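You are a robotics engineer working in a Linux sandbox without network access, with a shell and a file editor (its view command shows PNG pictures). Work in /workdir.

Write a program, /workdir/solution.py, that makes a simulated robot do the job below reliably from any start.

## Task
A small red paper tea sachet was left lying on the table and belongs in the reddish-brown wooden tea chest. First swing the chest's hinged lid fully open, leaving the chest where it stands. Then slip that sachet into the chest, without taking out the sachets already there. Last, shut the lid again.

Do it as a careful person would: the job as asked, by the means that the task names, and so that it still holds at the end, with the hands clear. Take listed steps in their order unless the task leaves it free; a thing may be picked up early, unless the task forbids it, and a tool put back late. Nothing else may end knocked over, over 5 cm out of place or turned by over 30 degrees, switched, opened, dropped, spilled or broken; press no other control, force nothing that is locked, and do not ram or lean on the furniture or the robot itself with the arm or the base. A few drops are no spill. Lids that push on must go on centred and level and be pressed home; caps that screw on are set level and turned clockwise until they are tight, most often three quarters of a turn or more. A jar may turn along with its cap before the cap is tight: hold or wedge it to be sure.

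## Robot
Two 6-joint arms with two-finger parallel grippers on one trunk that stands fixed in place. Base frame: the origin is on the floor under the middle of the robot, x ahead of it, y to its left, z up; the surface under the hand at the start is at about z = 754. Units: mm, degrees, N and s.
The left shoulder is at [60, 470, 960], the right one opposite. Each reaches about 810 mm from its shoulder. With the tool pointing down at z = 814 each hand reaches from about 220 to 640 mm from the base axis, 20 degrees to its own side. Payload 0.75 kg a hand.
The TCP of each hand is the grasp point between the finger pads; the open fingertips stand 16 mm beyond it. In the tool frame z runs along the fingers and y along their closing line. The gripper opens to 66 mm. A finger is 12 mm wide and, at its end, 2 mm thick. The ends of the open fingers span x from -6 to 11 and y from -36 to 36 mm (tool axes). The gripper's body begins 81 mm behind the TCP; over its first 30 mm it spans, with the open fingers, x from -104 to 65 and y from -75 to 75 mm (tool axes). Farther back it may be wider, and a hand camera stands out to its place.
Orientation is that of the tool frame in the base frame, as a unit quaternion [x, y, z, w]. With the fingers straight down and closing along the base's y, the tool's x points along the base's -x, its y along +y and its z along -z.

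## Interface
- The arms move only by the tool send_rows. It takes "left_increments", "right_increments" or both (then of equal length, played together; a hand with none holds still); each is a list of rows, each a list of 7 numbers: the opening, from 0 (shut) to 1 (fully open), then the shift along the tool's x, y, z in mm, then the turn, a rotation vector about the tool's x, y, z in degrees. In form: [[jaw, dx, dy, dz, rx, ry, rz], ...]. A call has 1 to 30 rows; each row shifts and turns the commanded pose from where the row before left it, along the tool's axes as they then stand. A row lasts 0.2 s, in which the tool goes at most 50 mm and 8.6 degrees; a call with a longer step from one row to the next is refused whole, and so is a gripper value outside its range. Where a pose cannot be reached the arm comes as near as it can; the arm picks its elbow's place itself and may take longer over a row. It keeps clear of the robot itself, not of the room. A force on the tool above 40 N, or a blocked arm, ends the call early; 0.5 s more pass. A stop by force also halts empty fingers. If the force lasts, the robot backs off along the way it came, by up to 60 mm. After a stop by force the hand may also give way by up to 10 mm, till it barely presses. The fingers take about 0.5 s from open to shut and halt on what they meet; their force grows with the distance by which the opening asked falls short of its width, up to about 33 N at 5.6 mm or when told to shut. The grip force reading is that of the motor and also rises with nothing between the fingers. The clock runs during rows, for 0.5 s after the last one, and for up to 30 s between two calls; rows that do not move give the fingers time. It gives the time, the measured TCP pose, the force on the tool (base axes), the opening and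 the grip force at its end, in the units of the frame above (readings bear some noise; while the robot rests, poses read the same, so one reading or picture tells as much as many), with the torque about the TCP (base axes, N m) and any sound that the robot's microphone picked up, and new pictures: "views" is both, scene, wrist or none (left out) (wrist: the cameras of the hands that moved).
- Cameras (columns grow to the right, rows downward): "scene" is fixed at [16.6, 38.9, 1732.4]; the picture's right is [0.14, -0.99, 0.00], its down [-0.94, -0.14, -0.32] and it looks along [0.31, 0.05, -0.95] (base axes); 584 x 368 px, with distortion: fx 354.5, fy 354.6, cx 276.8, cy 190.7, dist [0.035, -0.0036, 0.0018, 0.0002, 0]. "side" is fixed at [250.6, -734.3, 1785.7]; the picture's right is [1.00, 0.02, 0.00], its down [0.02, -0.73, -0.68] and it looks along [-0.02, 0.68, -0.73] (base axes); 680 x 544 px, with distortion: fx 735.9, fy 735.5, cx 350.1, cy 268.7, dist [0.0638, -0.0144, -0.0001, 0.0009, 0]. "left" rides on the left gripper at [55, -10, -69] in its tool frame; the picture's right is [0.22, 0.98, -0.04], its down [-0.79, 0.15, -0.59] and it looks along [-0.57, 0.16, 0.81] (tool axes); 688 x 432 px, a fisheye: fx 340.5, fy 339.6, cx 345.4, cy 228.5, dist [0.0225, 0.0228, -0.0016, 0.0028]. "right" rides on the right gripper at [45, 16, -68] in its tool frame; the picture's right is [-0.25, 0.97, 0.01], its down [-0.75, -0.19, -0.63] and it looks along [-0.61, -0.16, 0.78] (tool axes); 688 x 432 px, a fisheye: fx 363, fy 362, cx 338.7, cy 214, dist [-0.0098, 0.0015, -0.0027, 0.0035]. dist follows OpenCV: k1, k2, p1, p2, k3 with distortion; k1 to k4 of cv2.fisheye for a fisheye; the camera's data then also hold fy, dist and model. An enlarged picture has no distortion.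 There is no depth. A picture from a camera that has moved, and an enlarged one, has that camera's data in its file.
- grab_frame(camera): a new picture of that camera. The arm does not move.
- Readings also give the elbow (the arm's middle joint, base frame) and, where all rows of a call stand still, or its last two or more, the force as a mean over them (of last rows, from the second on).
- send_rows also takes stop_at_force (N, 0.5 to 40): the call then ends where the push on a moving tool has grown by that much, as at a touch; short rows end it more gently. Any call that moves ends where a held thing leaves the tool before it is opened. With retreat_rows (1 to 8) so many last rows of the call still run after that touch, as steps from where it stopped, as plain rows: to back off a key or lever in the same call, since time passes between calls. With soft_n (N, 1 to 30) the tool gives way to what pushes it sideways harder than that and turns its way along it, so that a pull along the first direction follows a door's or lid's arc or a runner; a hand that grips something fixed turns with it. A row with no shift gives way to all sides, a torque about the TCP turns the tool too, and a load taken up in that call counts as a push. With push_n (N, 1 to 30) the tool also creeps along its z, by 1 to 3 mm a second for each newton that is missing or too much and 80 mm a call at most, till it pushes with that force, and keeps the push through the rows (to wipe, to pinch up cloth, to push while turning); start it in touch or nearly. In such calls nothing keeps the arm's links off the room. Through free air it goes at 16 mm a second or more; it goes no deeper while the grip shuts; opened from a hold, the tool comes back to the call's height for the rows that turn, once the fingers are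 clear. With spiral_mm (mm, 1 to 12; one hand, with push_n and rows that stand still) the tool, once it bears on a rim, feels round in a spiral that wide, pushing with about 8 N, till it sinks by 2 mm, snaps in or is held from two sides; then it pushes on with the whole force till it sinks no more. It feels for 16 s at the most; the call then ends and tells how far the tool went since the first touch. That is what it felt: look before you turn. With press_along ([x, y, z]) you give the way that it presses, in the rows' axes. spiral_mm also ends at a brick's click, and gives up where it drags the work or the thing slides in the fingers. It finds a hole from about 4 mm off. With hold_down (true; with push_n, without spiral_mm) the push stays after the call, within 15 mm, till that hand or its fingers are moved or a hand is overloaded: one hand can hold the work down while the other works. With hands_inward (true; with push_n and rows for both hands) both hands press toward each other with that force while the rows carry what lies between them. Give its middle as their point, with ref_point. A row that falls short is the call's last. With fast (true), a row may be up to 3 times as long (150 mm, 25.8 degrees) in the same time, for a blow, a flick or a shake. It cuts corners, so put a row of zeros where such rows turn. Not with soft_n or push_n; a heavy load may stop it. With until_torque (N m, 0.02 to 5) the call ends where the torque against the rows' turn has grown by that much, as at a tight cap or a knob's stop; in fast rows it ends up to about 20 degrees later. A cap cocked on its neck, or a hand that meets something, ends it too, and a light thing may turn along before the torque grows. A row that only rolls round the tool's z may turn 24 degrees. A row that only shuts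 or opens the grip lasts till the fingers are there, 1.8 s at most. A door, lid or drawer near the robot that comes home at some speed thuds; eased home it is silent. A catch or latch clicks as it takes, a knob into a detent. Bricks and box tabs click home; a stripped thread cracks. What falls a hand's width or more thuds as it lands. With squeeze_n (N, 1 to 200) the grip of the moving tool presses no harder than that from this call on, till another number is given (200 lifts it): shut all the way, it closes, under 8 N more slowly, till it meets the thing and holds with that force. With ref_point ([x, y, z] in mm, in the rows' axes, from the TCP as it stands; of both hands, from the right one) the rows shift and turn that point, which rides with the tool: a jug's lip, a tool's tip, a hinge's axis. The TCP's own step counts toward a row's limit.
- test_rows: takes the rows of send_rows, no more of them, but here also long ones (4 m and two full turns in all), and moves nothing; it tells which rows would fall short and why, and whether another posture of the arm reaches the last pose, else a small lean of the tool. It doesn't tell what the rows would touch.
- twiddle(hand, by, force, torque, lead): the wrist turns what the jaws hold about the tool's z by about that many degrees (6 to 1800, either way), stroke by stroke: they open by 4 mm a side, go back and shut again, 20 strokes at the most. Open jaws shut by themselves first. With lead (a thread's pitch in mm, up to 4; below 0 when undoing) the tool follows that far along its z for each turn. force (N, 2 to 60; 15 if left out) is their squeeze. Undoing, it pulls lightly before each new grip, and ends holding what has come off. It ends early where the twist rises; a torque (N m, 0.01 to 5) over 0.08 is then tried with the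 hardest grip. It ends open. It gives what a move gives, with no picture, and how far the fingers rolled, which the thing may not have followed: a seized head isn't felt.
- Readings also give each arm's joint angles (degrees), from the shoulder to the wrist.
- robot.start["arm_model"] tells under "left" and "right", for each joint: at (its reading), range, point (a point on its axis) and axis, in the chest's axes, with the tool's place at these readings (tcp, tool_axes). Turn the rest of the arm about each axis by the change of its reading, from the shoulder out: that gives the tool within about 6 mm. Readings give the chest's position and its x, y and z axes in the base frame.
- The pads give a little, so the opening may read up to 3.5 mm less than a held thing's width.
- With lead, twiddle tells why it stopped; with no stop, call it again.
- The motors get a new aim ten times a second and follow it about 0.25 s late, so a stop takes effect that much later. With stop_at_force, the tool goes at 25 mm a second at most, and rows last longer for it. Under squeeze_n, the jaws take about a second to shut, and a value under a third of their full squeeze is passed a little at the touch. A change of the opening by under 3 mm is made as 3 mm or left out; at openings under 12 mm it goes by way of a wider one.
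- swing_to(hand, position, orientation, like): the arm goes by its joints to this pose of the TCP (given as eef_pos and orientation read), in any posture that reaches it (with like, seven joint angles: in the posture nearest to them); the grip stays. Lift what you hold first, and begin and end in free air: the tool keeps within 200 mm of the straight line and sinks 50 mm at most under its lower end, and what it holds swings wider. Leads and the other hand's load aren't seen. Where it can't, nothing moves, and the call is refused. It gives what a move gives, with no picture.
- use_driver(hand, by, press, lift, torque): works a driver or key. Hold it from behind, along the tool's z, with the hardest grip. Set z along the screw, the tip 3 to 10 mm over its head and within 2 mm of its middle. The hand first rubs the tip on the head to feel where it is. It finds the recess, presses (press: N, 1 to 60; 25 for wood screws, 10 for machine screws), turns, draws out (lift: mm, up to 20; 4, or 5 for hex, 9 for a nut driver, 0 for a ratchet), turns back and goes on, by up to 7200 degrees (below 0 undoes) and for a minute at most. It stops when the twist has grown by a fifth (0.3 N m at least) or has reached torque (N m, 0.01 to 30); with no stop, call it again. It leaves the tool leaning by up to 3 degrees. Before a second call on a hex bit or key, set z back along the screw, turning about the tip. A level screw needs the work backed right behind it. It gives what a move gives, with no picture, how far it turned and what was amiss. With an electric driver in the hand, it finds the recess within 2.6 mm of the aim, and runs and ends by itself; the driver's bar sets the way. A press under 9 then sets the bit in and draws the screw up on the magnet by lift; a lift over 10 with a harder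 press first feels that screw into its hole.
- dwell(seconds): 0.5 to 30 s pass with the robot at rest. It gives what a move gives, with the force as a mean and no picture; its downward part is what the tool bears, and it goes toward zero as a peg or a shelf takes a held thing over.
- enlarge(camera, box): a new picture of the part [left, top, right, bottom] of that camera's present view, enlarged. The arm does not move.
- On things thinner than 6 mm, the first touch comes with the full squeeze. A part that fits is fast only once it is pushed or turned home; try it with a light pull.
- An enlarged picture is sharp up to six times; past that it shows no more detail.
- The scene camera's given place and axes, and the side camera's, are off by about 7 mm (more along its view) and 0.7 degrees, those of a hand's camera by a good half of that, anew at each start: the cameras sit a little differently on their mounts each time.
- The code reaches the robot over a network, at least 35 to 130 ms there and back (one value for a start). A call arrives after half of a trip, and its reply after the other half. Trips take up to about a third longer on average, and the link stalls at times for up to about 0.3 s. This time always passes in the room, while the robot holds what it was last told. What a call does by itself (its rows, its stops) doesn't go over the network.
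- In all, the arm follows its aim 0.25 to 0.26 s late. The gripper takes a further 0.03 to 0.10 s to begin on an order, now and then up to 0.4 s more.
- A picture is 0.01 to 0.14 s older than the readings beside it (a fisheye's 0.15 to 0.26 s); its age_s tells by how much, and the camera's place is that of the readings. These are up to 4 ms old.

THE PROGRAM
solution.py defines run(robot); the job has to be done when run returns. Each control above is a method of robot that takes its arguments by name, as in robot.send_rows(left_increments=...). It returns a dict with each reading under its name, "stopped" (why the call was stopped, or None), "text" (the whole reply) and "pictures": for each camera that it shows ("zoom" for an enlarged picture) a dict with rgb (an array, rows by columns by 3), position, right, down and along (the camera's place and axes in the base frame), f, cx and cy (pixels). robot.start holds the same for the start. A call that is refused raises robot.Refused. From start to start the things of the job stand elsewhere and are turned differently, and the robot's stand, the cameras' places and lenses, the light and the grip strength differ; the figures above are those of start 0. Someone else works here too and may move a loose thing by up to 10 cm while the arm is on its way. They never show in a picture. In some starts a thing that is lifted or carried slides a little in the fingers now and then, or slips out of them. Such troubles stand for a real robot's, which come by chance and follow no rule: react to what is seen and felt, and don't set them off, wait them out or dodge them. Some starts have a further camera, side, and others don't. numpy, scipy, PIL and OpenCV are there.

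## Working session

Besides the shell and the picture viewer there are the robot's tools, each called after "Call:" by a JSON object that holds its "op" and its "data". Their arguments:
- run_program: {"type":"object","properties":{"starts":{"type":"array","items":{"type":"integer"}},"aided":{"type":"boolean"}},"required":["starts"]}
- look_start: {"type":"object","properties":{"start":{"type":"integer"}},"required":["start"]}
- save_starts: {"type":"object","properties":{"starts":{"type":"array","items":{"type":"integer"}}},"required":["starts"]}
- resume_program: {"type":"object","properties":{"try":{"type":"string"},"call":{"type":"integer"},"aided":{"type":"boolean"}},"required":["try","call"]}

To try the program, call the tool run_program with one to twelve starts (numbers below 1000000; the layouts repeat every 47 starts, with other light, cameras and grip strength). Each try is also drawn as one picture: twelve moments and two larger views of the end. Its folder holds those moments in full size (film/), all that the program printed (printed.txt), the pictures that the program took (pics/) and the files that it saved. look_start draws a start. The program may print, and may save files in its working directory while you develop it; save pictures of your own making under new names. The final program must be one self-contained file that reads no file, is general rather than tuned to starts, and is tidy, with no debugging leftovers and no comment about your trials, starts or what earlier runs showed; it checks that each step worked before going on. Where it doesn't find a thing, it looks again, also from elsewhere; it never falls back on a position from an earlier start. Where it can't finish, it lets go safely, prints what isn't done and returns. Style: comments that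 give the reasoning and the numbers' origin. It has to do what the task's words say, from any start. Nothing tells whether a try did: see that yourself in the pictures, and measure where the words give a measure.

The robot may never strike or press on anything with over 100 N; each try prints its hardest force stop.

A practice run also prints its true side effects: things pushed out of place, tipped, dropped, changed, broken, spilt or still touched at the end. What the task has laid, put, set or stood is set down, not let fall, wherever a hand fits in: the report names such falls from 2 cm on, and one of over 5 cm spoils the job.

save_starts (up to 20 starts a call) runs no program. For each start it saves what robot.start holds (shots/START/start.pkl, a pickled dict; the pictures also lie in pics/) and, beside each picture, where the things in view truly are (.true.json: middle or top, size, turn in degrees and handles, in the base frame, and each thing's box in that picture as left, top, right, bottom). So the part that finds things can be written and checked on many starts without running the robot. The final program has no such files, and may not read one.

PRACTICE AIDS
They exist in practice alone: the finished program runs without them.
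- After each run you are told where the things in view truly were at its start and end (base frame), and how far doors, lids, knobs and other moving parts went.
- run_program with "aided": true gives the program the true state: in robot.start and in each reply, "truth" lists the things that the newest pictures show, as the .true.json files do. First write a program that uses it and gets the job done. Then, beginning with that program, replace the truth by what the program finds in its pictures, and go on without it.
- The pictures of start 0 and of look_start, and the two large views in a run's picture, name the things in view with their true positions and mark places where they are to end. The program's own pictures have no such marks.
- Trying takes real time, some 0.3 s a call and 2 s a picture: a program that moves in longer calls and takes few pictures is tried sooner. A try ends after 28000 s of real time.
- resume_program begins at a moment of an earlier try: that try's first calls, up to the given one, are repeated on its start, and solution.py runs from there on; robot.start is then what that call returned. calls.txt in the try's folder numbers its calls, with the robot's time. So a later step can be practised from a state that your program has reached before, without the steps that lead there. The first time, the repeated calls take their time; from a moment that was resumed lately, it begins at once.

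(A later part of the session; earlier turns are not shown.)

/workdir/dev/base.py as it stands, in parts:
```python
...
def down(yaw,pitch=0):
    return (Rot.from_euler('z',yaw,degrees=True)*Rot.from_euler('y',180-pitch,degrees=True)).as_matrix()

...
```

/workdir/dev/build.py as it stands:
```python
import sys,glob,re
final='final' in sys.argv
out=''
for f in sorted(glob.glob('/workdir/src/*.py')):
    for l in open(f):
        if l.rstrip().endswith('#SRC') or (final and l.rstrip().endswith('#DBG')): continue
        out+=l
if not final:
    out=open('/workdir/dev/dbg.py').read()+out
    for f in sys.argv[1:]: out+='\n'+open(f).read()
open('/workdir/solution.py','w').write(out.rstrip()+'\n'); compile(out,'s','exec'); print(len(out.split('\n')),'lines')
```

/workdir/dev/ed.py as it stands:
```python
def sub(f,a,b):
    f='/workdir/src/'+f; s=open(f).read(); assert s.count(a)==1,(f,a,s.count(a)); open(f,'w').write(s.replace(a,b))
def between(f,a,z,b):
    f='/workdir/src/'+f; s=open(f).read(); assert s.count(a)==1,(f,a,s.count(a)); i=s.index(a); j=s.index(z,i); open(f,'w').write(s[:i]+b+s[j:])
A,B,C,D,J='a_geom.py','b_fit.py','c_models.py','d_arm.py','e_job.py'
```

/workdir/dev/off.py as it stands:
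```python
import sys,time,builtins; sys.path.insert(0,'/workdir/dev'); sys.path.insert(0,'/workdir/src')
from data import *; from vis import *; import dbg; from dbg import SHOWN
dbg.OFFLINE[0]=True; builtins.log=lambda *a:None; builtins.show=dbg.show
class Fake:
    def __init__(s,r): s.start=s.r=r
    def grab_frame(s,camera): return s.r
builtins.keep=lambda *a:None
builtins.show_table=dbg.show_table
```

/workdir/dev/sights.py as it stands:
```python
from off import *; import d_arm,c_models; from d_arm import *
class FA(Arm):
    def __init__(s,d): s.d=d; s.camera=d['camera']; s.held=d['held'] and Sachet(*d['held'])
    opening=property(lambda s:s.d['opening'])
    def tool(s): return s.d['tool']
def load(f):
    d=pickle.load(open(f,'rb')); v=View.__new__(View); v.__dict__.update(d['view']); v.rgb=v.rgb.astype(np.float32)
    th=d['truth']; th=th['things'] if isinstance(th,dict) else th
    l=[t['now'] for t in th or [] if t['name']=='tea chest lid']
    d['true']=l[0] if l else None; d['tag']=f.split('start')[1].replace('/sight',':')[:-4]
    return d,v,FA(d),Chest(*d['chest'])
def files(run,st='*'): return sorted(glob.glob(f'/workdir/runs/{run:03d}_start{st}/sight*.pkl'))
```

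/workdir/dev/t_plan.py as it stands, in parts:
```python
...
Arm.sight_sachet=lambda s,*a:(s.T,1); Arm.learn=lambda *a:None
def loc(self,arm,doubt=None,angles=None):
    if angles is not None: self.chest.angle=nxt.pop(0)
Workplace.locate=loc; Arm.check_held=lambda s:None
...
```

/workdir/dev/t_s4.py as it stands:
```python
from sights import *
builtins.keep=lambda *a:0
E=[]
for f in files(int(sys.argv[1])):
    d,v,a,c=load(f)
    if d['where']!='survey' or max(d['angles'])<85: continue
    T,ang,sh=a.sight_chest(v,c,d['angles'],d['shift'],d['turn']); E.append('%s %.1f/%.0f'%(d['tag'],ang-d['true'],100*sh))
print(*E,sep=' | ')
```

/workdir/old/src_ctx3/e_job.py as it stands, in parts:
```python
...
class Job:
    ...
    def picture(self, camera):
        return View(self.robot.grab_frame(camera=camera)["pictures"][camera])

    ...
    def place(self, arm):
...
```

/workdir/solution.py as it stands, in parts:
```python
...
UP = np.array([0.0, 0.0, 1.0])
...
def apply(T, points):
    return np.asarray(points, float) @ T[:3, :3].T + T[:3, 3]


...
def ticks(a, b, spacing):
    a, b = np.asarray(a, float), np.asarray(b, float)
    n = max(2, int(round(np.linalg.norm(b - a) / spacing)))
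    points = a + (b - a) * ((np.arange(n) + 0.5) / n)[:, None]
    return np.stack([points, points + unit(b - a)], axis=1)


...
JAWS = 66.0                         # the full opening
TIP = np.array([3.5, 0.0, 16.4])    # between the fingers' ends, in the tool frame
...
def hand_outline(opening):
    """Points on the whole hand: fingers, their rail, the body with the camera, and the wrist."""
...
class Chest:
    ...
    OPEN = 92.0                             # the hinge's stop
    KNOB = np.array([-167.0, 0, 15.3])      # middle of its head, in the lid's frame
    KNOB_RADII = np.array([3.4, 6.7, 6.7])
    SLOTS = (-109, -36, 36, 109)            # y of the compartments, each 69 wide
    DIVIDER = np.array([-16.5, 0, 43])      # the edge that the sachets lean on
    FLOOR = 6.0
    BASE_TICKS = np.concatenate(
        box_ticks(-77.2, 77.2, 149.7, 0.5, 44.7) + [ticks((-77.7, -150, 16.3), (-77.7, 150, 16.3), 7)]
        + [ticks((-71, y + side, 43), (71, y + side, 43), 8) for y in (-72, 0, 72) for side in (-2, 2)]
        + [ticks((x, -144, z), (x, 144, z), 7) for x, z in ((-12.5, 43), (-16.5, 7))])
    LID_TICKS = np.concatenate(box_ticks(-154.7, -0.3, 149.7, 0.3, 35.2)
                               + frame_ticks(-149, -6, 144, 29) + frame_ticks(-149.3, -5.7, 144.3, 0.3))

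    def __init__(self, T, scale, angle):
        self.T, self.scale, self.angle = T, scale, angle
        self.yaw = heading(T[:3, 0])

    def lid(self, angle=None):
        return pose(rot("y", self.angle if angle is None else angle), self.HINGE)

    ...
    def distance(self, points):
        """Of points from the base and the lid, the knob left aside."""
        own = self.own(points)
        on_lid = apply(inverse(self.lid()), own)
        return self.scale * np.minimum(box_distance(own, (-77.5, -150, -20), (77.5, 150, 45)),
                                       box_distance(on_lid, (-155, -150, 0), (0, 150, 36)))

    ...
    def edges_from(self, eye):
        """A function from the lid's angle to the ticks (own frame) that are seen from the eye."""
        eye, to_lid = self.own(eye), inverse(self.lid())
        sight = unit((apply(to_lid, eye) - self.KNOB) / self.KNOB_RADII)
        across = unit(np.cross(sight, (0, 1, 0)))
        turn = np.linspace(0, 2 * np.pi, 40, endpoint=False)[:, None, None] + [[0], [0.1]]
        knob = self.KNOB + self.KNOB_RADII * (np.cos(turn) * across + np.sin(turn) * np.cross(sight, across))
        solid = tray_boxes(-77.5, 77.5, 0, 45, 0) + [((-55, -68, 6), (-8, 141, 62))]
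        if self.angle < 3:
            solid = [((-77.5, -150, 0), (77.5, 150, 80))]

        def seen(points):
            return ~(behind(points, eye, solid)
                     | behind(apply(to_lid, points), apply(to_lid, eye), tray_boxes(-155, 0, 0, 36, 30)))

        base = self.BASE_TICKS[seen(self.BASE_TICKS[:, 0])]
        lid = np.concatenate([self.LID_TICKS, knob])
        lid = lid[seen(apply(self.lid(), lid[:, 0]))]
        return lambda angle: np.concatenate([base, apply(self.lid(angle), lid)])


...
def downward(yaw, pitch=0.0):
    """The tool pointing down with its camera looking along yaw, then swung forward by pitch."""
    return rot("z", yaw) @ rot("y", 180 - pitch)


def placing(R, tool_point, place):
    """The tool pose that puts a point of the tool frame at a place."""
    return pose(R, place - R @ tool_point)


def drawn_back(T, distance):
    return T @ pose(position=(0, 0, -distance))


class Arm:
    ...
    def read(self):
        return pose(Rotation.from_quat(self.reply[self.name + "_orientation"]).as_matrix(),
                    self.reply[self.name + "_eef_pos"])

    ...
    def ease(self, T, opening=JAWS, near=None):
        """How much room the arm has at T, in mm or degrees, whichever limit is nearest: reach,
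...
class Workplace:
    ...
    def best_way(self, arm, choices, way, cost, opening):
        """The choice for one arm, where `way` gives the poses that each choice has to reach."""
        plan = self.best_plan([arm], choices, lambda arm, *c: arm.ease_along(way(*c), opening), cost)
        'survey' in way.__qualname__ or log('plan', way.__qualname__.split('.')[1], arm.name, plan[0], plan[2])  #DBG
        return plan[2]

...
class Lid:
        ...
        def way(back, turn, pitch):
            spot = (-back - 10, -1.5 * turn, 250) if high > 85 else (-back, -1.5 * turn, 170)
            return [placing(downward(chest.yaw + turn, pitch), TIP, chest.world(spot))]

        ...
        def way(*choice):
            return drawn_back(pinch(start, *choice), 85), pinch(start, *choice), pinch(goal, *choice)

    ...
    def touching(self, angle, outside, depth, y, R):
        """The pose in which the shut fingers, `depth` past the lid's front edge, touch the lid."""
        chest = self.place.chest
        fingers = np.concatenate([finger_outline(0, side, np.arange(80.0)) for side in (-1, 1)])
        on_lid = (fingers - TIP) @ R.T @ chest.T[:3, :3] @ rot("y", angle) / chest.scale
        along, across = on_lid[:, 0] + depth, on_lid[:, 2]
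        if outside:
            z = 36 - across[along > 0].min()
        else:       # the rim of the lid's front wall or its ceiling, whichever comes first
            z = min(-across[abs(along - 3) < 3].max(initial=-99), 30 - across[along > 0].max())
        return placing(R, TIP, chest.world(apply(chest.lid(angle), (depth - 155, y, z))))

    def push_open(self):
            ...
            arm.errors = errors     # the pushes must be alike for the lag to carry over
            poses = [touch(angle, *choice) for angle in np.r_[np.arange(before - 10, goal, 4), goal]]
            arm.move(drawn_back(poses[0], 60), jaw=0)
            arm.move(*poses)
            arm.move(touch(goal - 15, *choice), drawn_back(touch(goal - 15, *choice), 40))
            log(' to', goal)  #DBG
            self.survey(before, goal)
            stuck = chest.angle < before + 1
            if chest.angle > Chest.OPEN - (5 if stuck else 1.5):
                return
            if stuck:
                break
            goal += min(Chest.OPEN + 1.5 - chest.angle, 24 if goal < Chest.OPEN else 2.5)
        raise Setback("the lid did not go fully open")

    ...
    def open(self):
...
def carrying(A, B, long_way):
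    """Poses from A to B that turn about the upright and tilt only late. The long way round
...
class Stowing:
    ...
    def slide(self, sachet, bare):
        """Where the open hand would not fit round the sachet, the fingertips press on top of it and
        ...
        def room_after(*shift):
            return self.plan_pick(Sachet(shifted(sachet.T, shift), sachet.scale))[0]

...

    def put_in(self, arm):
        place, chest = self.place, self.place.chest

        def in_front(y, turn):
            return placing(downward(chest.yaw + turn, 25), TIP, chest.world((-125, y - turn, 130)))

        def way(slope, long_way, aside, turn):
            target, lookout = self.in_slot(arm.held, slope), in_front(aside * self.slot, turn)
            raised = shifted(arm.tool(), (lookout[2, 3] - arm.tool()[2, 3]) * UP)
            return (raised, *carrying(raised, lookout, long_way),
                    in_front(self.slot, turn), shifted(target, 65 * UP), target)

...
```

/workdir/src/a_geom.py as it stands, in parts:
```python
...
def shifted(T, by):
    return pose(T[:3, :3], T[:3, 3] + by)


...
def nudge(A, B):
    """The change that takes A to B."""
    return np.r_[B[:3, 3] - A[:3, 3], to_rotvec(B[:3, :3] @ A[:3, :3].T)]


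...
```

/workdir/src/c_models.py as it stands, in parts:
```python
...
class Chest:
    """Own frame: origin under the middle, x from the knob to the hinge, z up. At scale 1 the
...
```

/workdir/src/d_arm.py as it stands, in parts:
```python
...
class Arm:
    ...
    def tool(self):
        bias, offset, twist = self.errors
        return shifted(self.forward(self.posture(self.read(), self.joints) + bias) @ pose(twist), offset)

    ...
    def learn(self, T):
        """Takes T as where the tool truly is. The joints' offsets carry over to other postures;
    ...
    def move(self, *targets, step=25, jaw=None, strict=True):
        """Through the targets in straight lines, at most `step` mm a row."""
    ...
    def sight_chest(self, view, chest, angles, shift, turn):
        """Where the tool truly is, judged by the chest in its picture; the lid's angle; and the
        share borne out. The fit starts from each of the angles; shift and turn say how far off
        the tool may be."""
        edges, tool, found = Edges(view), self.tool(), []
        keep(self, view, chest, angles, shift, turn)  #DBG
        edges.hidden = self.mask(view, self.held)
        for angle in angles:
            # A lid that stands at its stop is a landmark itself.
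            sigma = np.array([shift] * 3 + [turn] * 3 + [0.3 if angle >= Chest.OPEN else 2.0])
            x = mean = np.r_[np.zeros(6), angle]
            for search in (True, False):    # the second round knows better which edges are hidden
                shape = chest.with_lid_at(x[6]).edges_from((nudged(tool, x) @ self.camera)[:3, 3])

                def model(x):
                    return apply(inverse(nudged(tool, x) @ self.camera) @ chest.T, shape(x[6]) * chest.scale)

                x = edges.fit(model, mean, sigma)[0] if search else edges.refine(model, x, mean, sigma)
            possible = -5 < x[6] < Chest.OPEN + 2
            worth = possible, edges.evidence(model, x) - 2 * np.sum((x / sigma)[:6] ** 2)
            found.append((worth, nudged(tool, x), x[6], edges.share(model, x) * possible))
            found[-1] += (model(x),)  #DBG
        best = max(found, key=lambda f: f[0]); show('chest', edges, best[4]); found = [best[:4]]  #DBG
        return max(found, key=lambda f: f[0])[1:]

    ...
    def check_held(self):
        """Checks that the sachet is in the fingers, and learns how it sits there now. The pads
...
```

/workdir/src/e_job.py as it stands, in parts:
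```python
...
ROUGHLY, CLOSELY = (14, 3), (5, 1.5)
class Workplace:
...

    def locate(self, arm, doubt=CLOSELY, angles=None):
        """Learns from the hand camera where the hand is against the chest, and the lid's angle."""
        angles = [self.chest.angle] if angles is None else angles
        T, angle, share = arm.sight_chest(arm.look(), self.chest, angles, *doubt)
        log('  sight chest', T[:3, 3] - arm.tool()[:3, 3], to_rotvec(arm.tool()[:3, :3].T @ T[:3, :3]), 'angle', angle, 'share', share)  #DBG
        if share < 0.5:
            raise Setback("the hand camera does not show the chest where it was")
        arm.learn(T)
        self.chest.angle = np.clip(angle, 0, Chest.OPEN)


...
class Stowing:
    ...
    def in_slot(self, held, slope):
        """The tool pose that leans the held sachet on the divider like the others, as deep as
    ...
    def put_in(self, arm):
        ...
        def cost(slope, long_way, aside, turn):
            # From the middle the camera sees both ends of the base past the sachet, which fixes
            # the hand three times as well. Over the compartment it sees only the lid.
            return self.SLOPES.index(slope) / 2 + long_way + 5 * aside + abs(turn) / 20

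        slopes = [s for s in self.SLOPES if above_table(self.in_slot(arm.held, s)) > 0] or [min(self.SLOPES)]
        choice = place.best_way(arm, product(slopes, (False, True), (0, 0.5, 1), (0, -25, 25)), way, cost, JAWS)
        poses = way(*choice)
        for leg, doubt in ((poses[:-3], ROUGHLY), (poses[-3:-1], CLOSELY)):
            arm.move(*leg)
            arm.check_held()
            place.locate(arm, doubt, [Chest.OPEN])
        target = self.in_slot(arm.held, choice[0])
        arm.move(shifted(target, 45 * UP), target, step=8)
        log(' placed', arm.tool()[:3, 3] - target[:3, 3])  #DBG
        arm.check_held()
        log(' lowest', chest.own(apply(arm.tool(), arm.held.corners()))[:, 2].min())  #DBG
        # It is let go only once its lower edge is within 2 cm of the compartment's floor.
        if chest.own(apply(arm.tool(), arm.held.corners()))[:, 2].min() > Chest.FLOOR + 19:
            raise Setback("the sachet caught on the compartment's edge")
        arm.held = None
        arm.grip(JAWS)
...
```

```bash
cd /workdir/dev && python3 - <<'E'
from ed import *
sub(D,"[0.3 if angle >= Chest.OPEN else 2.0]","[0.01 if angle >= Chest.OPEN else 2.0]")
sub(D,"Chest.OPEN + 2\n","Chest.OPEN + 4\n")
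sub(J,"""        for leg, doubt in ((poses[:-3], ROUGHLY), (poses[-3:-1], CLOSELY)):
            arm.move(*leg)
            arm.check_held()
            place.locate(arm, doubt, [Chest.OPEN])
        target = self.in_slot(arm.held, choice[0])
""","""        # The lid alone tells the place along the hinge to 2 mm, but its distance only to 13.
        for leg, doubt, along in ((poses[:-3], ROUGHLY, None), (poses[-3:-1], CLOSELY, chest.T[:3, 1])):
            arm.move(*leg)
            arm.check_held()
            place.locate(arm, doubt, [Chest.OPEN], along)
        target = self.in_slot(arm.held, choice[0])
""")
sub(J,"def locate(self, arm, doubt=CLOSELY, angles=None):","def locate(self, arm, doubt=CLOSELY, angles=None, along=None):")
sub(J,'''where the hand is against the chest, and the lid's angle."""''','''where the hand is against the chest, and the lid's angle.
        With `along`, the hand's place is corrected only in that direction."""''')
sub(J,"""        arm.learn(T)
        self.chest.angle""","""        if along is not None:
            T = shifted(arm.tool(), nudge(arm.tool(), T)[:3] @ along * along)
        arm.learn(T)
        self.chest.angle""")
sub(J,"        angles = [self.chest.angle] if angles is None else angles\n","""        if angles is None:
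            angles = [Chest.OPEN if self.chest.angle > Chest.OPEN - 1.5 else self.chest.angle]
""")
E
(python3 t_s4.py 22 > /tmp/p1 & (python3 t_s4.py 24) > /tmp/p2; wait); cat /tmp/p1 /tmp/p2
```

```text
13:09 1.4/78 | 13:12 1.4/77 | 13:20 -0.2/79 | 18:09 1.6/81 | 18:12 1.7/79 | 18:18 0.8/79 | 19:09 1.6/77 | 19:12 1.6/78 | 19:20 0.0/82 | 25:09 0.2/80 | 25:12 1.0/78 | 25:18 -0.3/83 | 26:09 2.0/76 | 26:12 1.9/74 | 26:18 -0.5/75 | 29:09 1.8/74 | 29:12 1.8/71 | 29:18 0.0/76 | 3:09 2.0/78 | 3:12 1.7/76 | 3:19 -0.2/79 | 35:09 0.2/72 | 35:12 0.5/70 | 35:18 -0.3/75 | 40:09 0.1/75 | 40:12 0.1/70 | 40:13 0.1/72 | 40:14 0.1/69 | 40:15 2.4/75 | 40:22 -0.1/78 | 44:09 0.3/78 | 44:12 1.1/76 | 44:20 0.0/80 | 46:09 0.2/79 | 46:12 0.4/78 | 46:19 0.1/81 | 9:17 0.4/80 | 9:20 0.4/77 | 9:27 1.4/82
49:09 0.6/79 | 49:12 0.6/78 | 49:18 -0.9/74 | 51:09 1.4/81 | 51:12 1.4/80 | 51:18 0.2/81 | 61:09 1.1/78 | 61:12 1.1/77 | 61:18 -0.1/79 | 62:09 1.7/74 | 62:12 1.7/74 | 62:18 -0.1/79 | 64:09 0.1/75 | 64:12 0.5/73 | 64:16 0.7/74 | 64:23 -2.5/74 | 67:09 0.3/68 | 67:12 2.3/70 | 67:18 -0.0/77 | 69:09 1.0/77 | 69:12 1.1/76 | 69:18 1.4/80 | 71:09 2.0/76 | 71:12 0.7/73 | 71:18 -0.1/75 | 75:09 0.2/78 | 75:12 0.5/77 | 75:16 1.4/77 | 75:22 -0.3/81 | 77:09 1.7/65 | 77:12 1.8/65 | 77:18 0.1/74 | 78:09 2.0/77 | 78:12 2.1/76 | 78:18 1.7/80 | 79:09 1.0/75 | 79:12 2.3/75 | 79:16 2.0/72 | 79:22 1.4/73
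```

```bash
cd /workdir/dev && python3 - <<'E'
from ed import *
sub(J,"(5 if stuck else 1.5)","(5 if stuck else 0.5)")
sub(J,"goal += min(Chest.OPEN + 1.5 - chest.angle","goal += min(Chest.OPEN + 2 - chest.angle")
sub(J,"# The lid alone tells the place along the hinge to 2 mm, but its distance only to 13.","# The lid alone tells the place along the hinge well, but not the distance from it.")
sub(J,"""            return (raised, *carrying(raised, lookout, long_way),
""","""            # It goes round the chest's corner, so that it would land on the table if it slipped.
            out = shifted(raised, min(nudge(raised, lookout)[:3] @ chest.T[:3, 0], 0) * chest.T[:3, 0])
            return (raised, out, *carrying(out, lookout, long_way),
""")
sub(C,"""        + [ticks((-71, y + side, 43), (71, y + side, 43), 8) for y in (-72, 0, 72) for side in (-2, 2)]
        + [ticks((x, -144, z), (x, 144, z), 7) for x, z in ((-12.5, 43), (-16.5, 7))])
""","""        + [ticks((-71, y + side, 43), (71, y + side, 43), 8) for y in (-72, 0, 72) for side in (-2, 2)])
""")
sub(C,"[((-55, -68, 6), (-8, 141, 62))]\n","[((-55, -141, 6), (-8, 141, 62))]     # with the sachets\n")
s=open('/workdir/src/'+A).read()
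open('/workdir/src/'+A,'w').write('''"""Opens the tea chest, stands the stray red sachet in a free compartment, and shuts the lid.

Chest and sachet are found by fitting wire models to the edges in a fixed camera's picture. The
arms' readings are off by more than the knob is wide, so before each contact the same models are
fitted in the hand camera's picture, which tells where the hand really is against the thing.

1. The lid is lifted halfway by its knob, then pushed to its stop while the other hand holds the
   chest down.
2. The sachet is slid clear if a hand would not fit round it, taken across its width, and let go
   low in the compartment.
3. The lid is pulled halfway down by its knob and eased shut from above.

Each step is checked in new pictures. After a setback (a thing moved, a miss, a slip) the hands
withdraw, and the step is planned anew from what is then seen.
"""

'''+s)
E
(python3 t_s4.py 22 > /tmp/p1 & (python3 t_s4.py 24) > /tmp/p2; wait); cat /tmp/p1 /tmp/p2 | tr '|' '\n' | awk '{split($2,a,"/"); if (a[1]<0 || a[1]>2.4 || a[2]<68) printf "%s ", $0}'; echo
(python3 t_plan.py $(seq 0 23) > /tmp/p1 2>&1 &  python3 t_plan.py $(seq 24 46) > /tmp/p2 2>&1; wait); cat /tmp/p1 /tmp/p2 | grep -E "put_in [a-z]+ (-|[0-4] )|\{|Error|NOSL" | cut -c1-170
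cd ..; python3 dev/build.py final; awk 'length>110 {print FNR": "length}' solution.py; python3 -m pyflakes solution.py 2>&1 | head; grep -n -E "log\(|tell\(|show|keep\(" solution.py | grep -v -E "np.log|shows|shown|show "
```

```text
 19:20 -0.2/85   25:18 -0.1/85   26:18 -0.5/76   35:09 -0.1/72   49:18 -0.5/76   62:18 -0.1/81   64:23 -2.7/78   77:09 1.8/65   77:12 1.7/66  
    else: o.append(f'{arm.name} {room:.0f} {ch}'); S.pick(sa,arm,ch); S.put_in(arm)
TypeError: loc() takes from 2 to 4 positional arguments but 5 were given
    else: o.append(f'{arm.name} {room:.0f} {ch}'); S.pick(sa,arm,ch); S.put_in(arm)
TypeError: loc() takes from 2 to 4 positional arguments but 5 were given
1436 lines
667: 112
757: 119
1012: 111
1110: 113
1219: 115
1285: 114
1289: 117
1329: 113
1356: 112
python3.13: No module named pyflakes
```

```bash
cd /workdir; for n in 667 757 1012 1110 1219 1285 1289 1329 1356; do sed -n "${n}p" solution.py; done; cd dev; sed -i 's/def loc(self,arm,doubt=None,angles=None):/def loc(self,arm,doubt=None,angles=None,along=None):/; s/if angles is not None: self/if angles is not None and len(angles)>1: self/' t_plan.py
(python3 t_plan.py $(seq 0 23) > /tmp/p1 2>&1 &  python3 t_plan.py $(seq 24 46) > /tmp/p2 2>&1; wait); cat /tmp/p1 /tmp/p2 | grep -E "put_in [a-z]+ (-|[0-4] )|\{|Error|NOSL" | cut -c1-170
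```

```text
        return max((shifted(T, inward * far) for far in range(0, 181, 20)), key=lambda T: min(self.ease(T), 10))
        pieces = [finger_outline(self.opening, side, (back, back + 8)) for side in (-1, 1) for back in range(0, 80, 8)]
            return shifted(drawn_back(T, 60), 50 * UP), shifted(T, 25 * UP), T, shifted(T, 7 * (T[:3, 0] - UP))
        choice = self.place.best_way(arm, product((-30, 30), range(-60, 61, 15), (35, 45, 55, 65)), way, cost, 0)
        return min(min(arm.ease(T, opening), chest.distance(apply(T, hand_outline(opening))).min()) for T in poses)
                    or chest.distance(outline + course[:, None]).min() < gap or room_after(*course[-1]) < wanted):
                T = placing(downward(yaw, pitch), TIP + (5 * np.sign(pitch), 0, 0), sachet.centre + sachet.half * UP)
            if (room >= 6 and bare(sachet.centre) > self.BARE) or not (slides_left and self.slide(sachet, bare)):
        choice = place.best_way(arm, product(slopes, (False, True), (0, 0.5, 1), (0, -25, 25)), way, cost, JAWS)
17|left 16 (180, -10, -1)|put_in left 32 [58,0,0,0] {('r', 'park'): (-3,)} 4
18|left 16 (0, 0, -1)|put_in left 4 [58,0,0,0]  3
40|right 12 (0, 0, -1)|put_in right 4 [58,0,0,25]  4
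44|left 11 (180, 0, 1)|put_in left 3 [58,0,0,0]  3
```

```bash
cd /workdir/dev && python3 - <<'E'
from ed import *
sub(D,"""        return max((shifted(T, inward * far) for far in range(0, 181, 20)), key=lambda T: min(self.ease(T), 10))
""","""        nearer = [shifted(T, inward * far) for far in range(0, 181, 20)]
        return max(nearer, key=lambda T: min(self.ease(T), 10))
""")
sub(D,"""(back, back + 8)) for side in (-1, 1) for back""","""(back, back + 8))
                  for side in (-1, 1) for back""")
sub(J,"""            return shifted(drawn_back(T, 60), 50 * UP), shifted(T, 25 * UP), T, shifted(T, 7 * (T[:3, 0] - UP))
""","""            pressing = shifted(T, 7 * (T[:3, 0] - UP))
            return shifted(drawn_back(T, 60), 50 * UP), shifted(T, 25 * UP), T, pressing
""")
sub(J,"""        choice = self.place.best_way(arm, product((-30, 30), range(-60, 61, 15), (35, 45, 55, 65)), way, cost, 0)
""","""        choices = product((-30, 30), range(-60, 61, 15), (35, 45, 55, 65))
        choice = self.place.best_way(arm, choices, way, cost, 0)
""")
sub(J,"""        chest = self.place.chest
        return min(min(arm.ease(T, opening), chest.distance(apply(T, hand_outline(opening))).min()) for T in poses)
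""","""        \"\"\"The least room that the arm has at the poses, with the chest in the way too.\"\"\"
        chest, hand = self.place.chest, hand_outline(opening)
        return min(min(arm.ease(T, opening), chest.distance(apply(T, hand)).min()) for T in poses)
""")
sub(J,""".min() < gap or room_after(""",""".min() < gap
                    or room_after(""")
sub(J,"""                T = placing(downward(yaw, pitch), TIP + (5 * np.sign(pitch), 0, 0), sachet.centre + sachet.half * UP)
""","""                corner = TIP + (5 * np.sign(pitch), 0, 0)
                T = placing(downward(yaw, pitch), corner, sachet.centre + sachet.half * UP)
""")
sub(J,"""            if (room >= 6 and bare(sachet.centre) > self.BARE) or not (slides_left and self.slide(sachet, bare)):
""","""            lies_clear = room >= 6 and bare(sachet.centre) > self.BARE
            if lies_clear or not slides_left or not self.slide(sachet, bare):
""")
sub(J,"""        choice = place.best_way(arm, product(slopes, (False, True), (0, 0.5, 1), (0, -25, 25)), way, cost, JAWS)
""","""        choices = product(slopes, (False, True), (0, 0.5, 1), (0, -25, 25))
        choice = place.best_way(arm, choices, way, cost, JAWS)
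""")
sub(J,"""    def put_in(self, arm):
""","""    def put_in(self, arm):
        \"\"\"Carries it low to the compartment, looking on the way how it sits in the fingers.\"\"\"
""")
sub(J,"""        slide it to the nearest place where it will: straight, or round the chest's corner.\"\"\"""","""        slide it to the nearest place where it will: straight, or round the chest's corner. Tells
        whether there was such a way.\"\"\"""")
E
cd ..; python3 dev/build.py final; awk 'length>110 {print FNR": "length}' solution.py; python3 dev/build.py
```

```text
1447 lines
1520 lines
```

Call:
{"op": "run_program", "data": {"starts": [81,83,84,85,88,86,68,56,70,80], "aided": true}}

```text
start 81: the program ran to its end; ended at 192 s after 177 calls; force stops 0; side effects: none; picture: runs/025_start81/film.png
truly, at the start (base frame, mm): tea chest lid middle [452.0, 316.0, 824.0], turned to -0.0 degrees (shut 0.0, open 92.0); tea sachet middle [296.0, 181.0, 754.0], turned -34.0 degrees; napkin middle [308.0, -241.0, 753.0], its own corners [[344.0, -141.0, 752.0], [344.0, -142.0, 754.0], [361.0, -330.0, 753.0], [363.0, -329.0, 752.0]], 52% lying open; fork middle [439.0, -169.0, 758.0], turned -90.0 degrees; tea chest middle [452.0, 316.0, 775.0], turned -82.0 degrees; bread plate middle [602.0, -180.0, 762.0], turned 69.0 degrees
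truly, at the end (base frame, mm): tea chest lid middle [448.0, 316.0, 824.0], turned to -0.0 degrees (shut 0.0, open 92.0); tea sachet middle [427.0, 200.0, 780.0], turned -81.0 degrees; tea chest middle [448.0, 316.0, 775.0], turned -81.0 degrees; napkin middle [308.0, -241.0, 753.0], its own corners [[344.0, -141.0, 752.0], [344.0, -142.0, 754.0], [361.0, -330.0, 753.0], [363.0, -329.0, 752.0]], 52% lying open
truly, parts that move: tea chest lid turns from 0 (shut) to 92 (open) degrees: -0 at the start, -0 to 92 on the way, -0 at the end
Done: the sachet is in the chest and the lid is shut.

start 83: the program ran to its end; ended at 198 s after 177 calls; force stops 0; side effects: none; picture: runs/025_start83/film.png
truly, at the start (base frame, mm): tea chest lid middle [466.0, 290.0, 842.0], turned to 16.3 degrees (shut 0.0, open 92.0); tea sachet middle [330.0, 177.0, 754.0], turned -75.0 degrees; tea sachet middle [390.0, 386.0, 787.0], turned -81.0 degrees; fork middle [456.0, -229.0, 758.0], turned -74.0 degrees; tea sachet middle [401.0, 315.0, 787.0], turned -81.0 degrees; napkin middle [291.0, -228.0, 753.0], its own corners [[331.0, -130.0, 752.0], [331.0, -131.0, 754.0], [341.0, -319.0, 753.0], [343.0, -319.0, 752.0]], 52% lying open; tea sachet middle [412.0, 247.0, 787.0], turned -81.0 degrees; tea chest middle [456.0, 289.0, 774.0], turned -81.0 degrees; bread plate middle [620.0, -212.0, 762.0], turned 133.0 degrees
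truly, at the end (base frame, mm): tea chest lid middle [457.0, 291.0, 822.0], turned to -0.0 degrees (shut 0.0, open 92.0); tea sachet middle [436.0, 182.0, 779.0], turned -80.0 degrees; tea chest middle [457.0, 291.0, 774.0], turned -80.0 degrees; napkin middle [291.0, -228.0, 753.0], its own corners [[331.0, -130.0, 752.0], [331.0, -131.0, 754.0], [341.0, -319.0, 753.0], [343.0, -319.0, 752.0]], 52% lying open; fork middle [456.0, -229.0, 758.0], turned -74.0 degrees
truly, parts that move: tea chest lid turns from 0 (shut) to 92 (open) degrees: 16.3 at the start, -0 to 92 on the way, -0 at the end
Done: the sachet is in the chest and the lid is shut.

start 84: the program ran to its end; ended at 187 s after 177 calls; force stops 0; side effects: none; picture: runs/025_start84/film.png
truly, at the start (base frame, mm): tea chest lid middle [487.0, 37.0, 824.0], turned to -0.0 degrees (shut 0.0, open 92.0); tea sachet middle [352.0, -146.0, 759.0], turned -34.0 degrees; tea chest middle [487.0, 37.0, 778.0], turned -92.0 degrees; napkin middle [402.0, -363.0, 758.0], its own corners [[441.0, -264.0, 757.0], [440.0, -265.0, 759.0], [452.0, -453.0, 758.0], [454.0, -452.0, 757.0]], 52% lying open
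truly, at the end (base frame, mm): tea chest lid middle [491.0, 33.0, 824.0], turned to -0.0 degrees (shut 0.0, open 92.0); tea sachet middle [448.0, -67.0, 782.0], turned -93.0 degrees; napkin middle [402.0, -363.0, 758.0], its own corners [[441.0, -264.0, 757.0], [440.0, -265.0, 759.0], [452.0, -453.0, 758.0], [454.0, -452.0, 757.0]], 52% lying open; fork middle [556.0, -310.0, 763.0], turned -66.0 degrees
truly, parts that move: tea chest lid turns from 0 (shut) to 92 (open) degrees: -0 at the start, -0 to 92 on the way, -0 at the end
Done: the sachet is in the chest and the lid is shut.

start 85: the program ran to its end; ended at 200 s after 177 calls; force stops 0; side effects: none; picture: runs/025_start85/film.png
truly, at the start (base frame, mm): tea chest lid middle [455.0, 129.0, 841.0], turned to 11.5 degrees (shut 0.0, open 92.0); tea sachet middle [318.0, -86.0, 753.0], turned -75.0 degrees; tea sachet middle [410.0, 75.0, 788.0], turned -71.0 degrees; tea sachet middle [362.0, 217.0, 788.0], turned -71.0 degrees; tea sachet middle [387.0, 145.0, 788.0], turned -71.0 degrees; napkin middle [308.0, -258.0, 751.0], its own corners [[355.0, -163.0, 751.0], [354.0, -164.0, 752.0], [350.0, -352.0, 752.0], [352.0, -352.0, 751.0]], 52% lying open; tea chest middle [449.0, 127.0, 774.0], turned -71.0 degrees; fork middle [463.0, -203.0, 757.0], turned -107.0 degrees
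truly, at the end (base frame, mm): tea chest lid middle [452.0, 126.0, 825.0], turned to -0.0 degrees (shut 0.0, open 92.0); tea sachet middle [450.0, 5.0, 779.0], turned -71.0 degrees; napkin middle [308.0, -258.0, 751.0], its own corners [[355.0, -163.0, 751.0], [354.0, -164.0, 752.0], [350.0, -352.0, 752.0], [352.0, -352.0, 751.0]], 52% lying open; fork middle [463.0, -203.0, 757.0], turned -107.0 degrees
truly, parts that move: tea chest lid turns from 0 (shut) to 92 (open) degrees: 11.5 at the start, -0 to 92 on the way, -0 at the end
Done: the sachet is in the chest and the lid is shut.

start 88: the program ran to its end; ended at 197 s after 179 calls; force stops 0; side effects: none; picture: runs/025_start88/film.png
truly, at the start (base frame, mm): tea chest lid middle [472.0, 250.0, 847.0], turned to 14.6 degrees (shut 0.0, open 92.0); tea sachet middle [316.0, 114.0, 758.0], turned -86.0 degrees; fork middle [445.0, -316.0, 761.0], turned -113.0 degrees; napkin middle [292.0, -303.0, 756.0], its own corners [[333.0, -205.0, 756.0], [332.0, -206.0, 757.0], [340.0, -395.0, 757.0], [342.0, -394.0, 756.0]], 52% lying open; bread plate middle [582.0, -325.0, 766.0], turned 90.0 degrees; tea sachet middle [398.0, 352.0, 792.0], turned -83.0 degrees; tea sachet middle [407.0, 278.0, 792.0], turned -83.0 degrees; teaspoon middle [701.0, -321.0, 759.0], turned -68.0 degrees; tea sachet middle [416.0, 206.0, 792.0], turned -83.0 degrees; tea chest middle [463.0, 249.0, 778.0], turned -83.0 degrees
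truly, at the end (base frame, mm): tea chest lid middle [467.0, 245.0, 828.0], turned to -0.0 degrees (shut 0.0, open 92.0); tea sachet middle [439.0, 129.0, 783.0], turned -83.0 degrees; napkin middle [292.0, -303.0, 756.0], its own corners [[333.0, -205.0, 756.0], [332.0, -206.0, 757.0], [340.0, -395.0, 757.0], [342.0, -394.0, 756.0]], 52% lying open; fork middle [445.0, -316.0, 761.0], turned -113.0 degrees; tea chest middle [467.0, 245.0, 778.0], turned -83.0 degrees
truly, parts that move: tea chest lid turns from 0 (shut) to 92 (open) degrees: 14.6 at the start, -0 to 92 on the way, -0 at the end
Done: the sachet is in the chest and the lid is shut.

start 86: the program ran to its end; ended at 227 s after 211 calls; force stops 0; side effects: none; picture: runs/025_start86/film.png
truly, at the start (base frame, mm): tea chest lid middle [594.0, 172.0, 827.0], turned to -0.0 degrees (shut 0.0, open 92.0); tea sachet middle [393.0, -27.0, 761.0], turned 45.0 degrees; napkin middle [383.0, -283.0, 760.0], its own corners [[430.0, -187.0, 759.0], [429.0, -188.0, 761.0], [426.0, -377.0, 760.0], [428.0, -376.0, 759.0]], 52% lying open; fork middle [505.0, -243.0, 765.0], turned -95.0 degrees
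truly, at the end (base frame, mm): tea chest lid middle [600.0, 174.0, 827.0], turned to -0.0 degrees (shut 0.0, open 92.0); tea sachet middle [573.0, 65.0, 785.0], turned 97.0 degrees; napkin middle [383.0, -283.0, 760.0], its own corners [[430.0, -187.0, 759.0], [429.0, -188.0, 761.0], [426.0, -377.0, 760.0], [428.0, -376.0, 759.0]], 52% lying open; fork middle [505.0, -243.0, 765.0], turned -95.0 degrees
truly, parts that move: tea chest lid turns from 0 (shut) to 92 (open) degrees: -0 at the start, -0 to 92 on the way, -0 at the end
Done: the sachet is in the chest and the lid is shut.

start 68: the program ran to its end; ended at 255 s after 215 calls; force stops 0; side effects: none; picture: runs/025_start68/film.png
truly, at the start (base frame, mm): tea chest lid middle [589.0, 38.0, 851.0], turned to 15.1 degrees (shut 0.0, open 92.0); tea sachet middle [398.0, -81.0, 760.0], turned -139.0 degrees; tea sachet middle [485.0, 112.0, 795.0], turned -65.0 degrees; tea sachet middle [517.0, 44.0, 795.0], turned -65.0 degrees; tea sachet middle [548.0, -22.0, 795.0], turned -65.0 degrees; tea chest middle [580.0, 34.0, 781.0], turned -65.0 degrees
truly, at the end (base frame, mm): tea chest lid middle [588.0, 40.0, 831.0], turned to -0.0 degrees (shut 0.0, open 92.0); tea sachet middle [598.0, -78.0, 786.0], turned -65.0 degrees; napkin middle [412.0, -439.0, 758.0], its own corners [[450.0, -340.0, 758.0], [450.0, -341.0, 759.0], [463.0, -529.0, 759.0], [465.0, -529.0, 758.0]], 52% lying open
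truly, parts that move: tea chest lid turns from 0 (shut) to 92 (open) degrees: 15.1 at the start, -0 to 92 on the way, -0 at the end
Setback while trying to put the sachet into the chest: the sachet is no longer where it was
Done: the sachet is in the chest and the lid is shut.

start 56: the program ran to its end; ended at 241 s after 219 calls; force stops 1, the hardest at 40 N; side effects: none; picture: runs/025_start56/film.png
truly, at the start (base frame, mm): tea chest lid middle [602.0, 63.0, 840.0], turned to 15.4 degrees (shut 0.0, open 92.0); tea sachet middle [437.0, -25.0, 749.0], turned -112.0 degrees; tea sachet middle [514.0, 156.0, 783.0], turned -76.0 degrees; tea sachet middle [520.0, 158.0, 784.0], turned -76.0 degrees; tea sachet middle [526.0, 159.0, 784.0], turned -76.0 degrees; tea sachet middle [532.0, 160.0, 784.0], turned -76.0 degrees; tea sachet middle [533.0, 83.0, 783.0], turned -76.0 degrees; tea sachet middle [538.0, 163.0, 784.0], turned -76.0 degrees; tea sachet middle [551.0, 12.0, 783.0], turned -76.0 degrees; tea sachet middle [544.0, 163.0, 784.0], turned -76.0 degrees; fork middle [410.0, -287.0, 752.0], turned -78.0 degrees; napkin middle [315.0, -335.0, 747.0], its own corners [[364.0, -241.0, 747.0], [364.0, -242.0, 748.0], [355.0, -430.0, 747.0], [358.0, -430.0, 747.0]], 52% lying open
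truly, at the end (base frame, mm): tea chest lid middle [632.0, 67.0, 820.0], turned to -0.0 degrees (shut 0.0, open 92.0); tea sachet middle [638.0, -53.0, 775.0], turned 113.0 degrees; napkin middle [315.0, -335.0, 747.0], its own corners [[364.0, -241.0, 747.0], [364.0, -242.0, 748.0], [355.0, -430.0, 747.0], [358.0, -430.0, 747.0]], 52% lying open; fork middle [410.0, -287.0, 752.0], turned -78.0 degrees; bread plate middle [572.0, -359.0, 757.0], turned 72.0 degrees
truly, parts that move: tea chest lid turns from 0 (shut) to 92 (open) degrees: 15.4 at the start, -0 to 92 on the way, -0 at the end
Setback while trying to open the lid: stopped in row 2 (left hand): the force on the tool passed its limit at 40 N (the readings are from after the stop); the commanded pose is now the measured one
Done: the sachet is in the chest and the lid is shut.

start 70: the program ran to its end; ended at 227 s after 192 calls; force stops 0; side effects: none; picture: runs/025_start70/film.png
truly, at the start (base frame, mm): tea chest lid middle [465.0, 155.0, 814.0], turned to -0.0 degrees (shut 0.0, open 92.0); tea sachet middle [233.0, 44.0, 743.0], turned 18.0 degrees; tea chest middle [465.0, 155.0, 763.0], turned -79.0 degrees
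truly, at the end (base frame, mm): tea chest lid middle [464.0, 156.0, 814.0], turned to -0.0 degrees (shut 0.0, open 92.0); tea sachet middle [444.0, 36.0, 769.0], turned 100.0 degrees; fork middle [350.0, -330.0, 747.0], turned -88.0 degrees; napkin middle [269.0, -329.0, 741.0], its own corners [[315.0, -233.0, 741.0], [314.0, -234.0, 742.0], [313.0, -423.0, 742.0], [315.0, -422.0, 741.0]], 52% lying open; bread plate middle [485.0, -355.0, 751.0], turned 67.0 degrees
truly, parts that move: tea chest lid turns from 0 (shut) to 92 (open) degrees: -0 at the start, -0 to 92 on the way, -0 at the end
Setback while trying to put the sachet into the chest: the sachet is no longer where it was
Done: the sachet is in the chest and the lid is shut.

start 80: the program ran to its end; ended at 238 s after 209 calls; force stops 0; side effects: none; picture: runs/025_start80/film.png
truly, at the start (base frame, mm): tea chest lid middle [430.0, 111.0, 840.0], turned to 7.4 degrees (shut 0.0, open 92.0); tea sachet middle [294.0, 33.0, 757.0], turned -6.0 degrees; tea sachet middle [372.0, 73.0, 793.0], turned -90.0 degrees; tea sachet middle [371.0, 225.0, 793.0], turned -90.0 degrees; tea sachet middle [372.0, 148.0, 793.0], turned -90.0 degrees; napkin middle [278.0, -265.0, 755.0], its own corners [[330.0, -172.0, 755.0], [329.0, -173.0, 756.0], [315.0, -361.0, 756.0], [317.0, -361.0, 755.0]], 52% lying open; tea chest middle [426.0, 111.0, 778.0], turned -90.0 degrees; fork middle [395.0, -235.0, 761.0], turned -84.0 degrees
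truly, at the end (base frame, mm): tea chest lid middle [422.0, 108.0, 830.0], turned to -0.0 degrees (shut 0.0, open 92.0); tea sachet middle [379.0, -8.0, 783.0], turned 90.0 degrees; napkin middle [278.0, -265.0, 755.0], its own corners [[330.0, -172.0, 755.0], [329.0, -173.0, 756.0], [315.0, -361.0, 756.0], [317.0, -361.0, 755.0]], 52% lying open; fork middle [395.0, -235.0, 761.0], turned -84.0 degrees
truly, parts that move: tea chest lid turns from 0 (shut) to 92 (open) degrees: 7.4 at the start, -0 to 92 on the way, -0 at the end
Setback while trying to put the sachet into the chest: the sachet is no longer where it was
Done: the sachet is in the chest and the lid is shut.
```

```bash
cd /workdir && dev/sm 25
```

```text
56: SC13 <16> k k k g12 STOP(stopped in row 2 (left hand): the force on the tool pas) !!stopped in row 2 (left hand): the force on the tool passed its!! SC39 <40> <78> <92> SC91 SC91 pick:r6 slid pick:r7 a-0.4 H79 H80 H82 H45 low9 SC92 in24/1 SC91 <92> k k g13 <46> <0> SC0 | sh 0.62 0.77 l.86 r.83 t 237 [36. 18. 0. 9.1] lid -0.0 sachet [638.0, -53.0, 775.0] 113.0 36 62.0
68: SC13 <16> k g13 <45> <77> <92> SC91 SC90 pick:r16 !!the sachet is no longer where it was!! SC90 pick:r6 slid pick:r12 a-0.4 H92 H86 H86 H55 low10 SC91 in23/2 SC90 <92> k g11 <45> <0> SC2 | sh 0.67 0.11 l.9 r.67 r.77 r.81 t 251 [8. 7. 0. 0.] lid -0.0 sachet [598.0, -78.0, 786.0] -65.0 35 62.0
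70: SC2 <0> k g14 <47> <75> <92> SC93 SC91 pick:r-20 !!the sachet is no longer where it was!! SC91 pick:r13 a0.4 H86 H74 H74 H74 low9 SC91 in21/3 SC92 <92> k g11 <44> <0> SC2 | sh 0.57 0.07 l.85 r.77 r.76 r.85 t 223 [-1. 0. 0. -0.6] lid -0.0 sachet [444.0, 36.0, 769.0] 100.0 36 62.0
80: SC8 <8> k g13 <49> <76> <92> SC93 SC92 sa:scene(0.84) pick:l-11 !!the sachet is no longer where it was!! SC93 pick:r-7 slid sa:scene(0.84) pick:r14 a1.3 H74 H69 H73 H71 low12 SC93 in19/1 SC93 <92> k g11 <46> <0> SC0 | sh 0.6 0.09 l.81 r.8 t 234 [-4. -3. 0. 0.] lid -0.0 sachet [379.0, -8.0, 783.0] 90.0 35 63.0
81: SC2 <0> k g13 <49> <78> <92> SC91 SC91 pick:l22 a0.3 H87 H86 H81 H89 low14 SC91 in27/2 SC91 <92> k g11 STOP(stopped in row 10 (left hand): the held thing left the ) <44> <0> SC2 | sh 0.6 0.89 l.84 r.83 t 188 [-4. 2. 0. 1.1] lid -0.0 sachet [427.0, 200.0, 780.0] -81.0 36 61.0
83: SC15 <16> k g13 <47> <79> <92> SC92 SC92 pick:l32 a-0.2 H96 H86 H88 H56 low9 SC92 in33/2 SC91 <92> k g11 <48> <0> SC2 | sh 0.65 0.9 l.8 l.81 r.78 r.77 t 193 [2. 4. 0. 1.1] lid -0.0 sachet [436.0, 182.0, 779.0] -80.0 35 59.0
84: SC4 <0> k g13 <44> <74> <92> SC92 SC92 pick:r30 a0.3 H90 H82 H79 H44 low9 SC92 in36/1 SC92 <92> k g13 <46> <0> SC4 | sh 0.66 0.93 l.86 r.82 t 183 [4. -4. 0. 0.] lid -0.0 sachet [448.0, -67.0, 782.0] -93.0 34 57.0
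85: SC14 <13> k g13 <47> <73> <92> SC93 SC93 pick:r26 a0.2 H89 H77 H81 H65 low12 SC92 in31/2 SC92 <92> k g11 <46> <0> SC4 | sh 0.62 0.89 l.77 l.76 l.73 l.71 t 196 [4. 0. 0. 0.5] lid -0.0 sachet [450.0, 5.0, 779.0] -71.0 35 62.0
86: SC5 <0> k g13 <47> <77> <92> SC92 SC92 pick:l1 slid pick:l12 a-0.7 H93 H70 H83 H48 low12 SC92 in26/2 SC92 <92> k g10 STOP(stopped in row 10 (left hand): the held thing left the ) <40> <2> SC3 <2> <0> SC4 | sh 0.65 0.8 l.81 r.8 t 224 [6. 3. 0. 0.6] lid -0.0 sachet [573.0, 65.0, 785.0] 97.0 34 57.0
88: SC0(0.44) SC15 <14> k g13 <50> <78> <92> SC92 SC92 pick:l28 a0.3 H86 H85 H78 H63 low16 SC93 in18/2 SC93 <92> k g11 <45> <0> SC0 | sh 0.57 0.93 l.79 l.79 l.82 r.78 t 193 [4. -4. 0. -0.6] lid -0.0 sachet [439.0, 129.0, 783.0] -83.0 35 61.0
```

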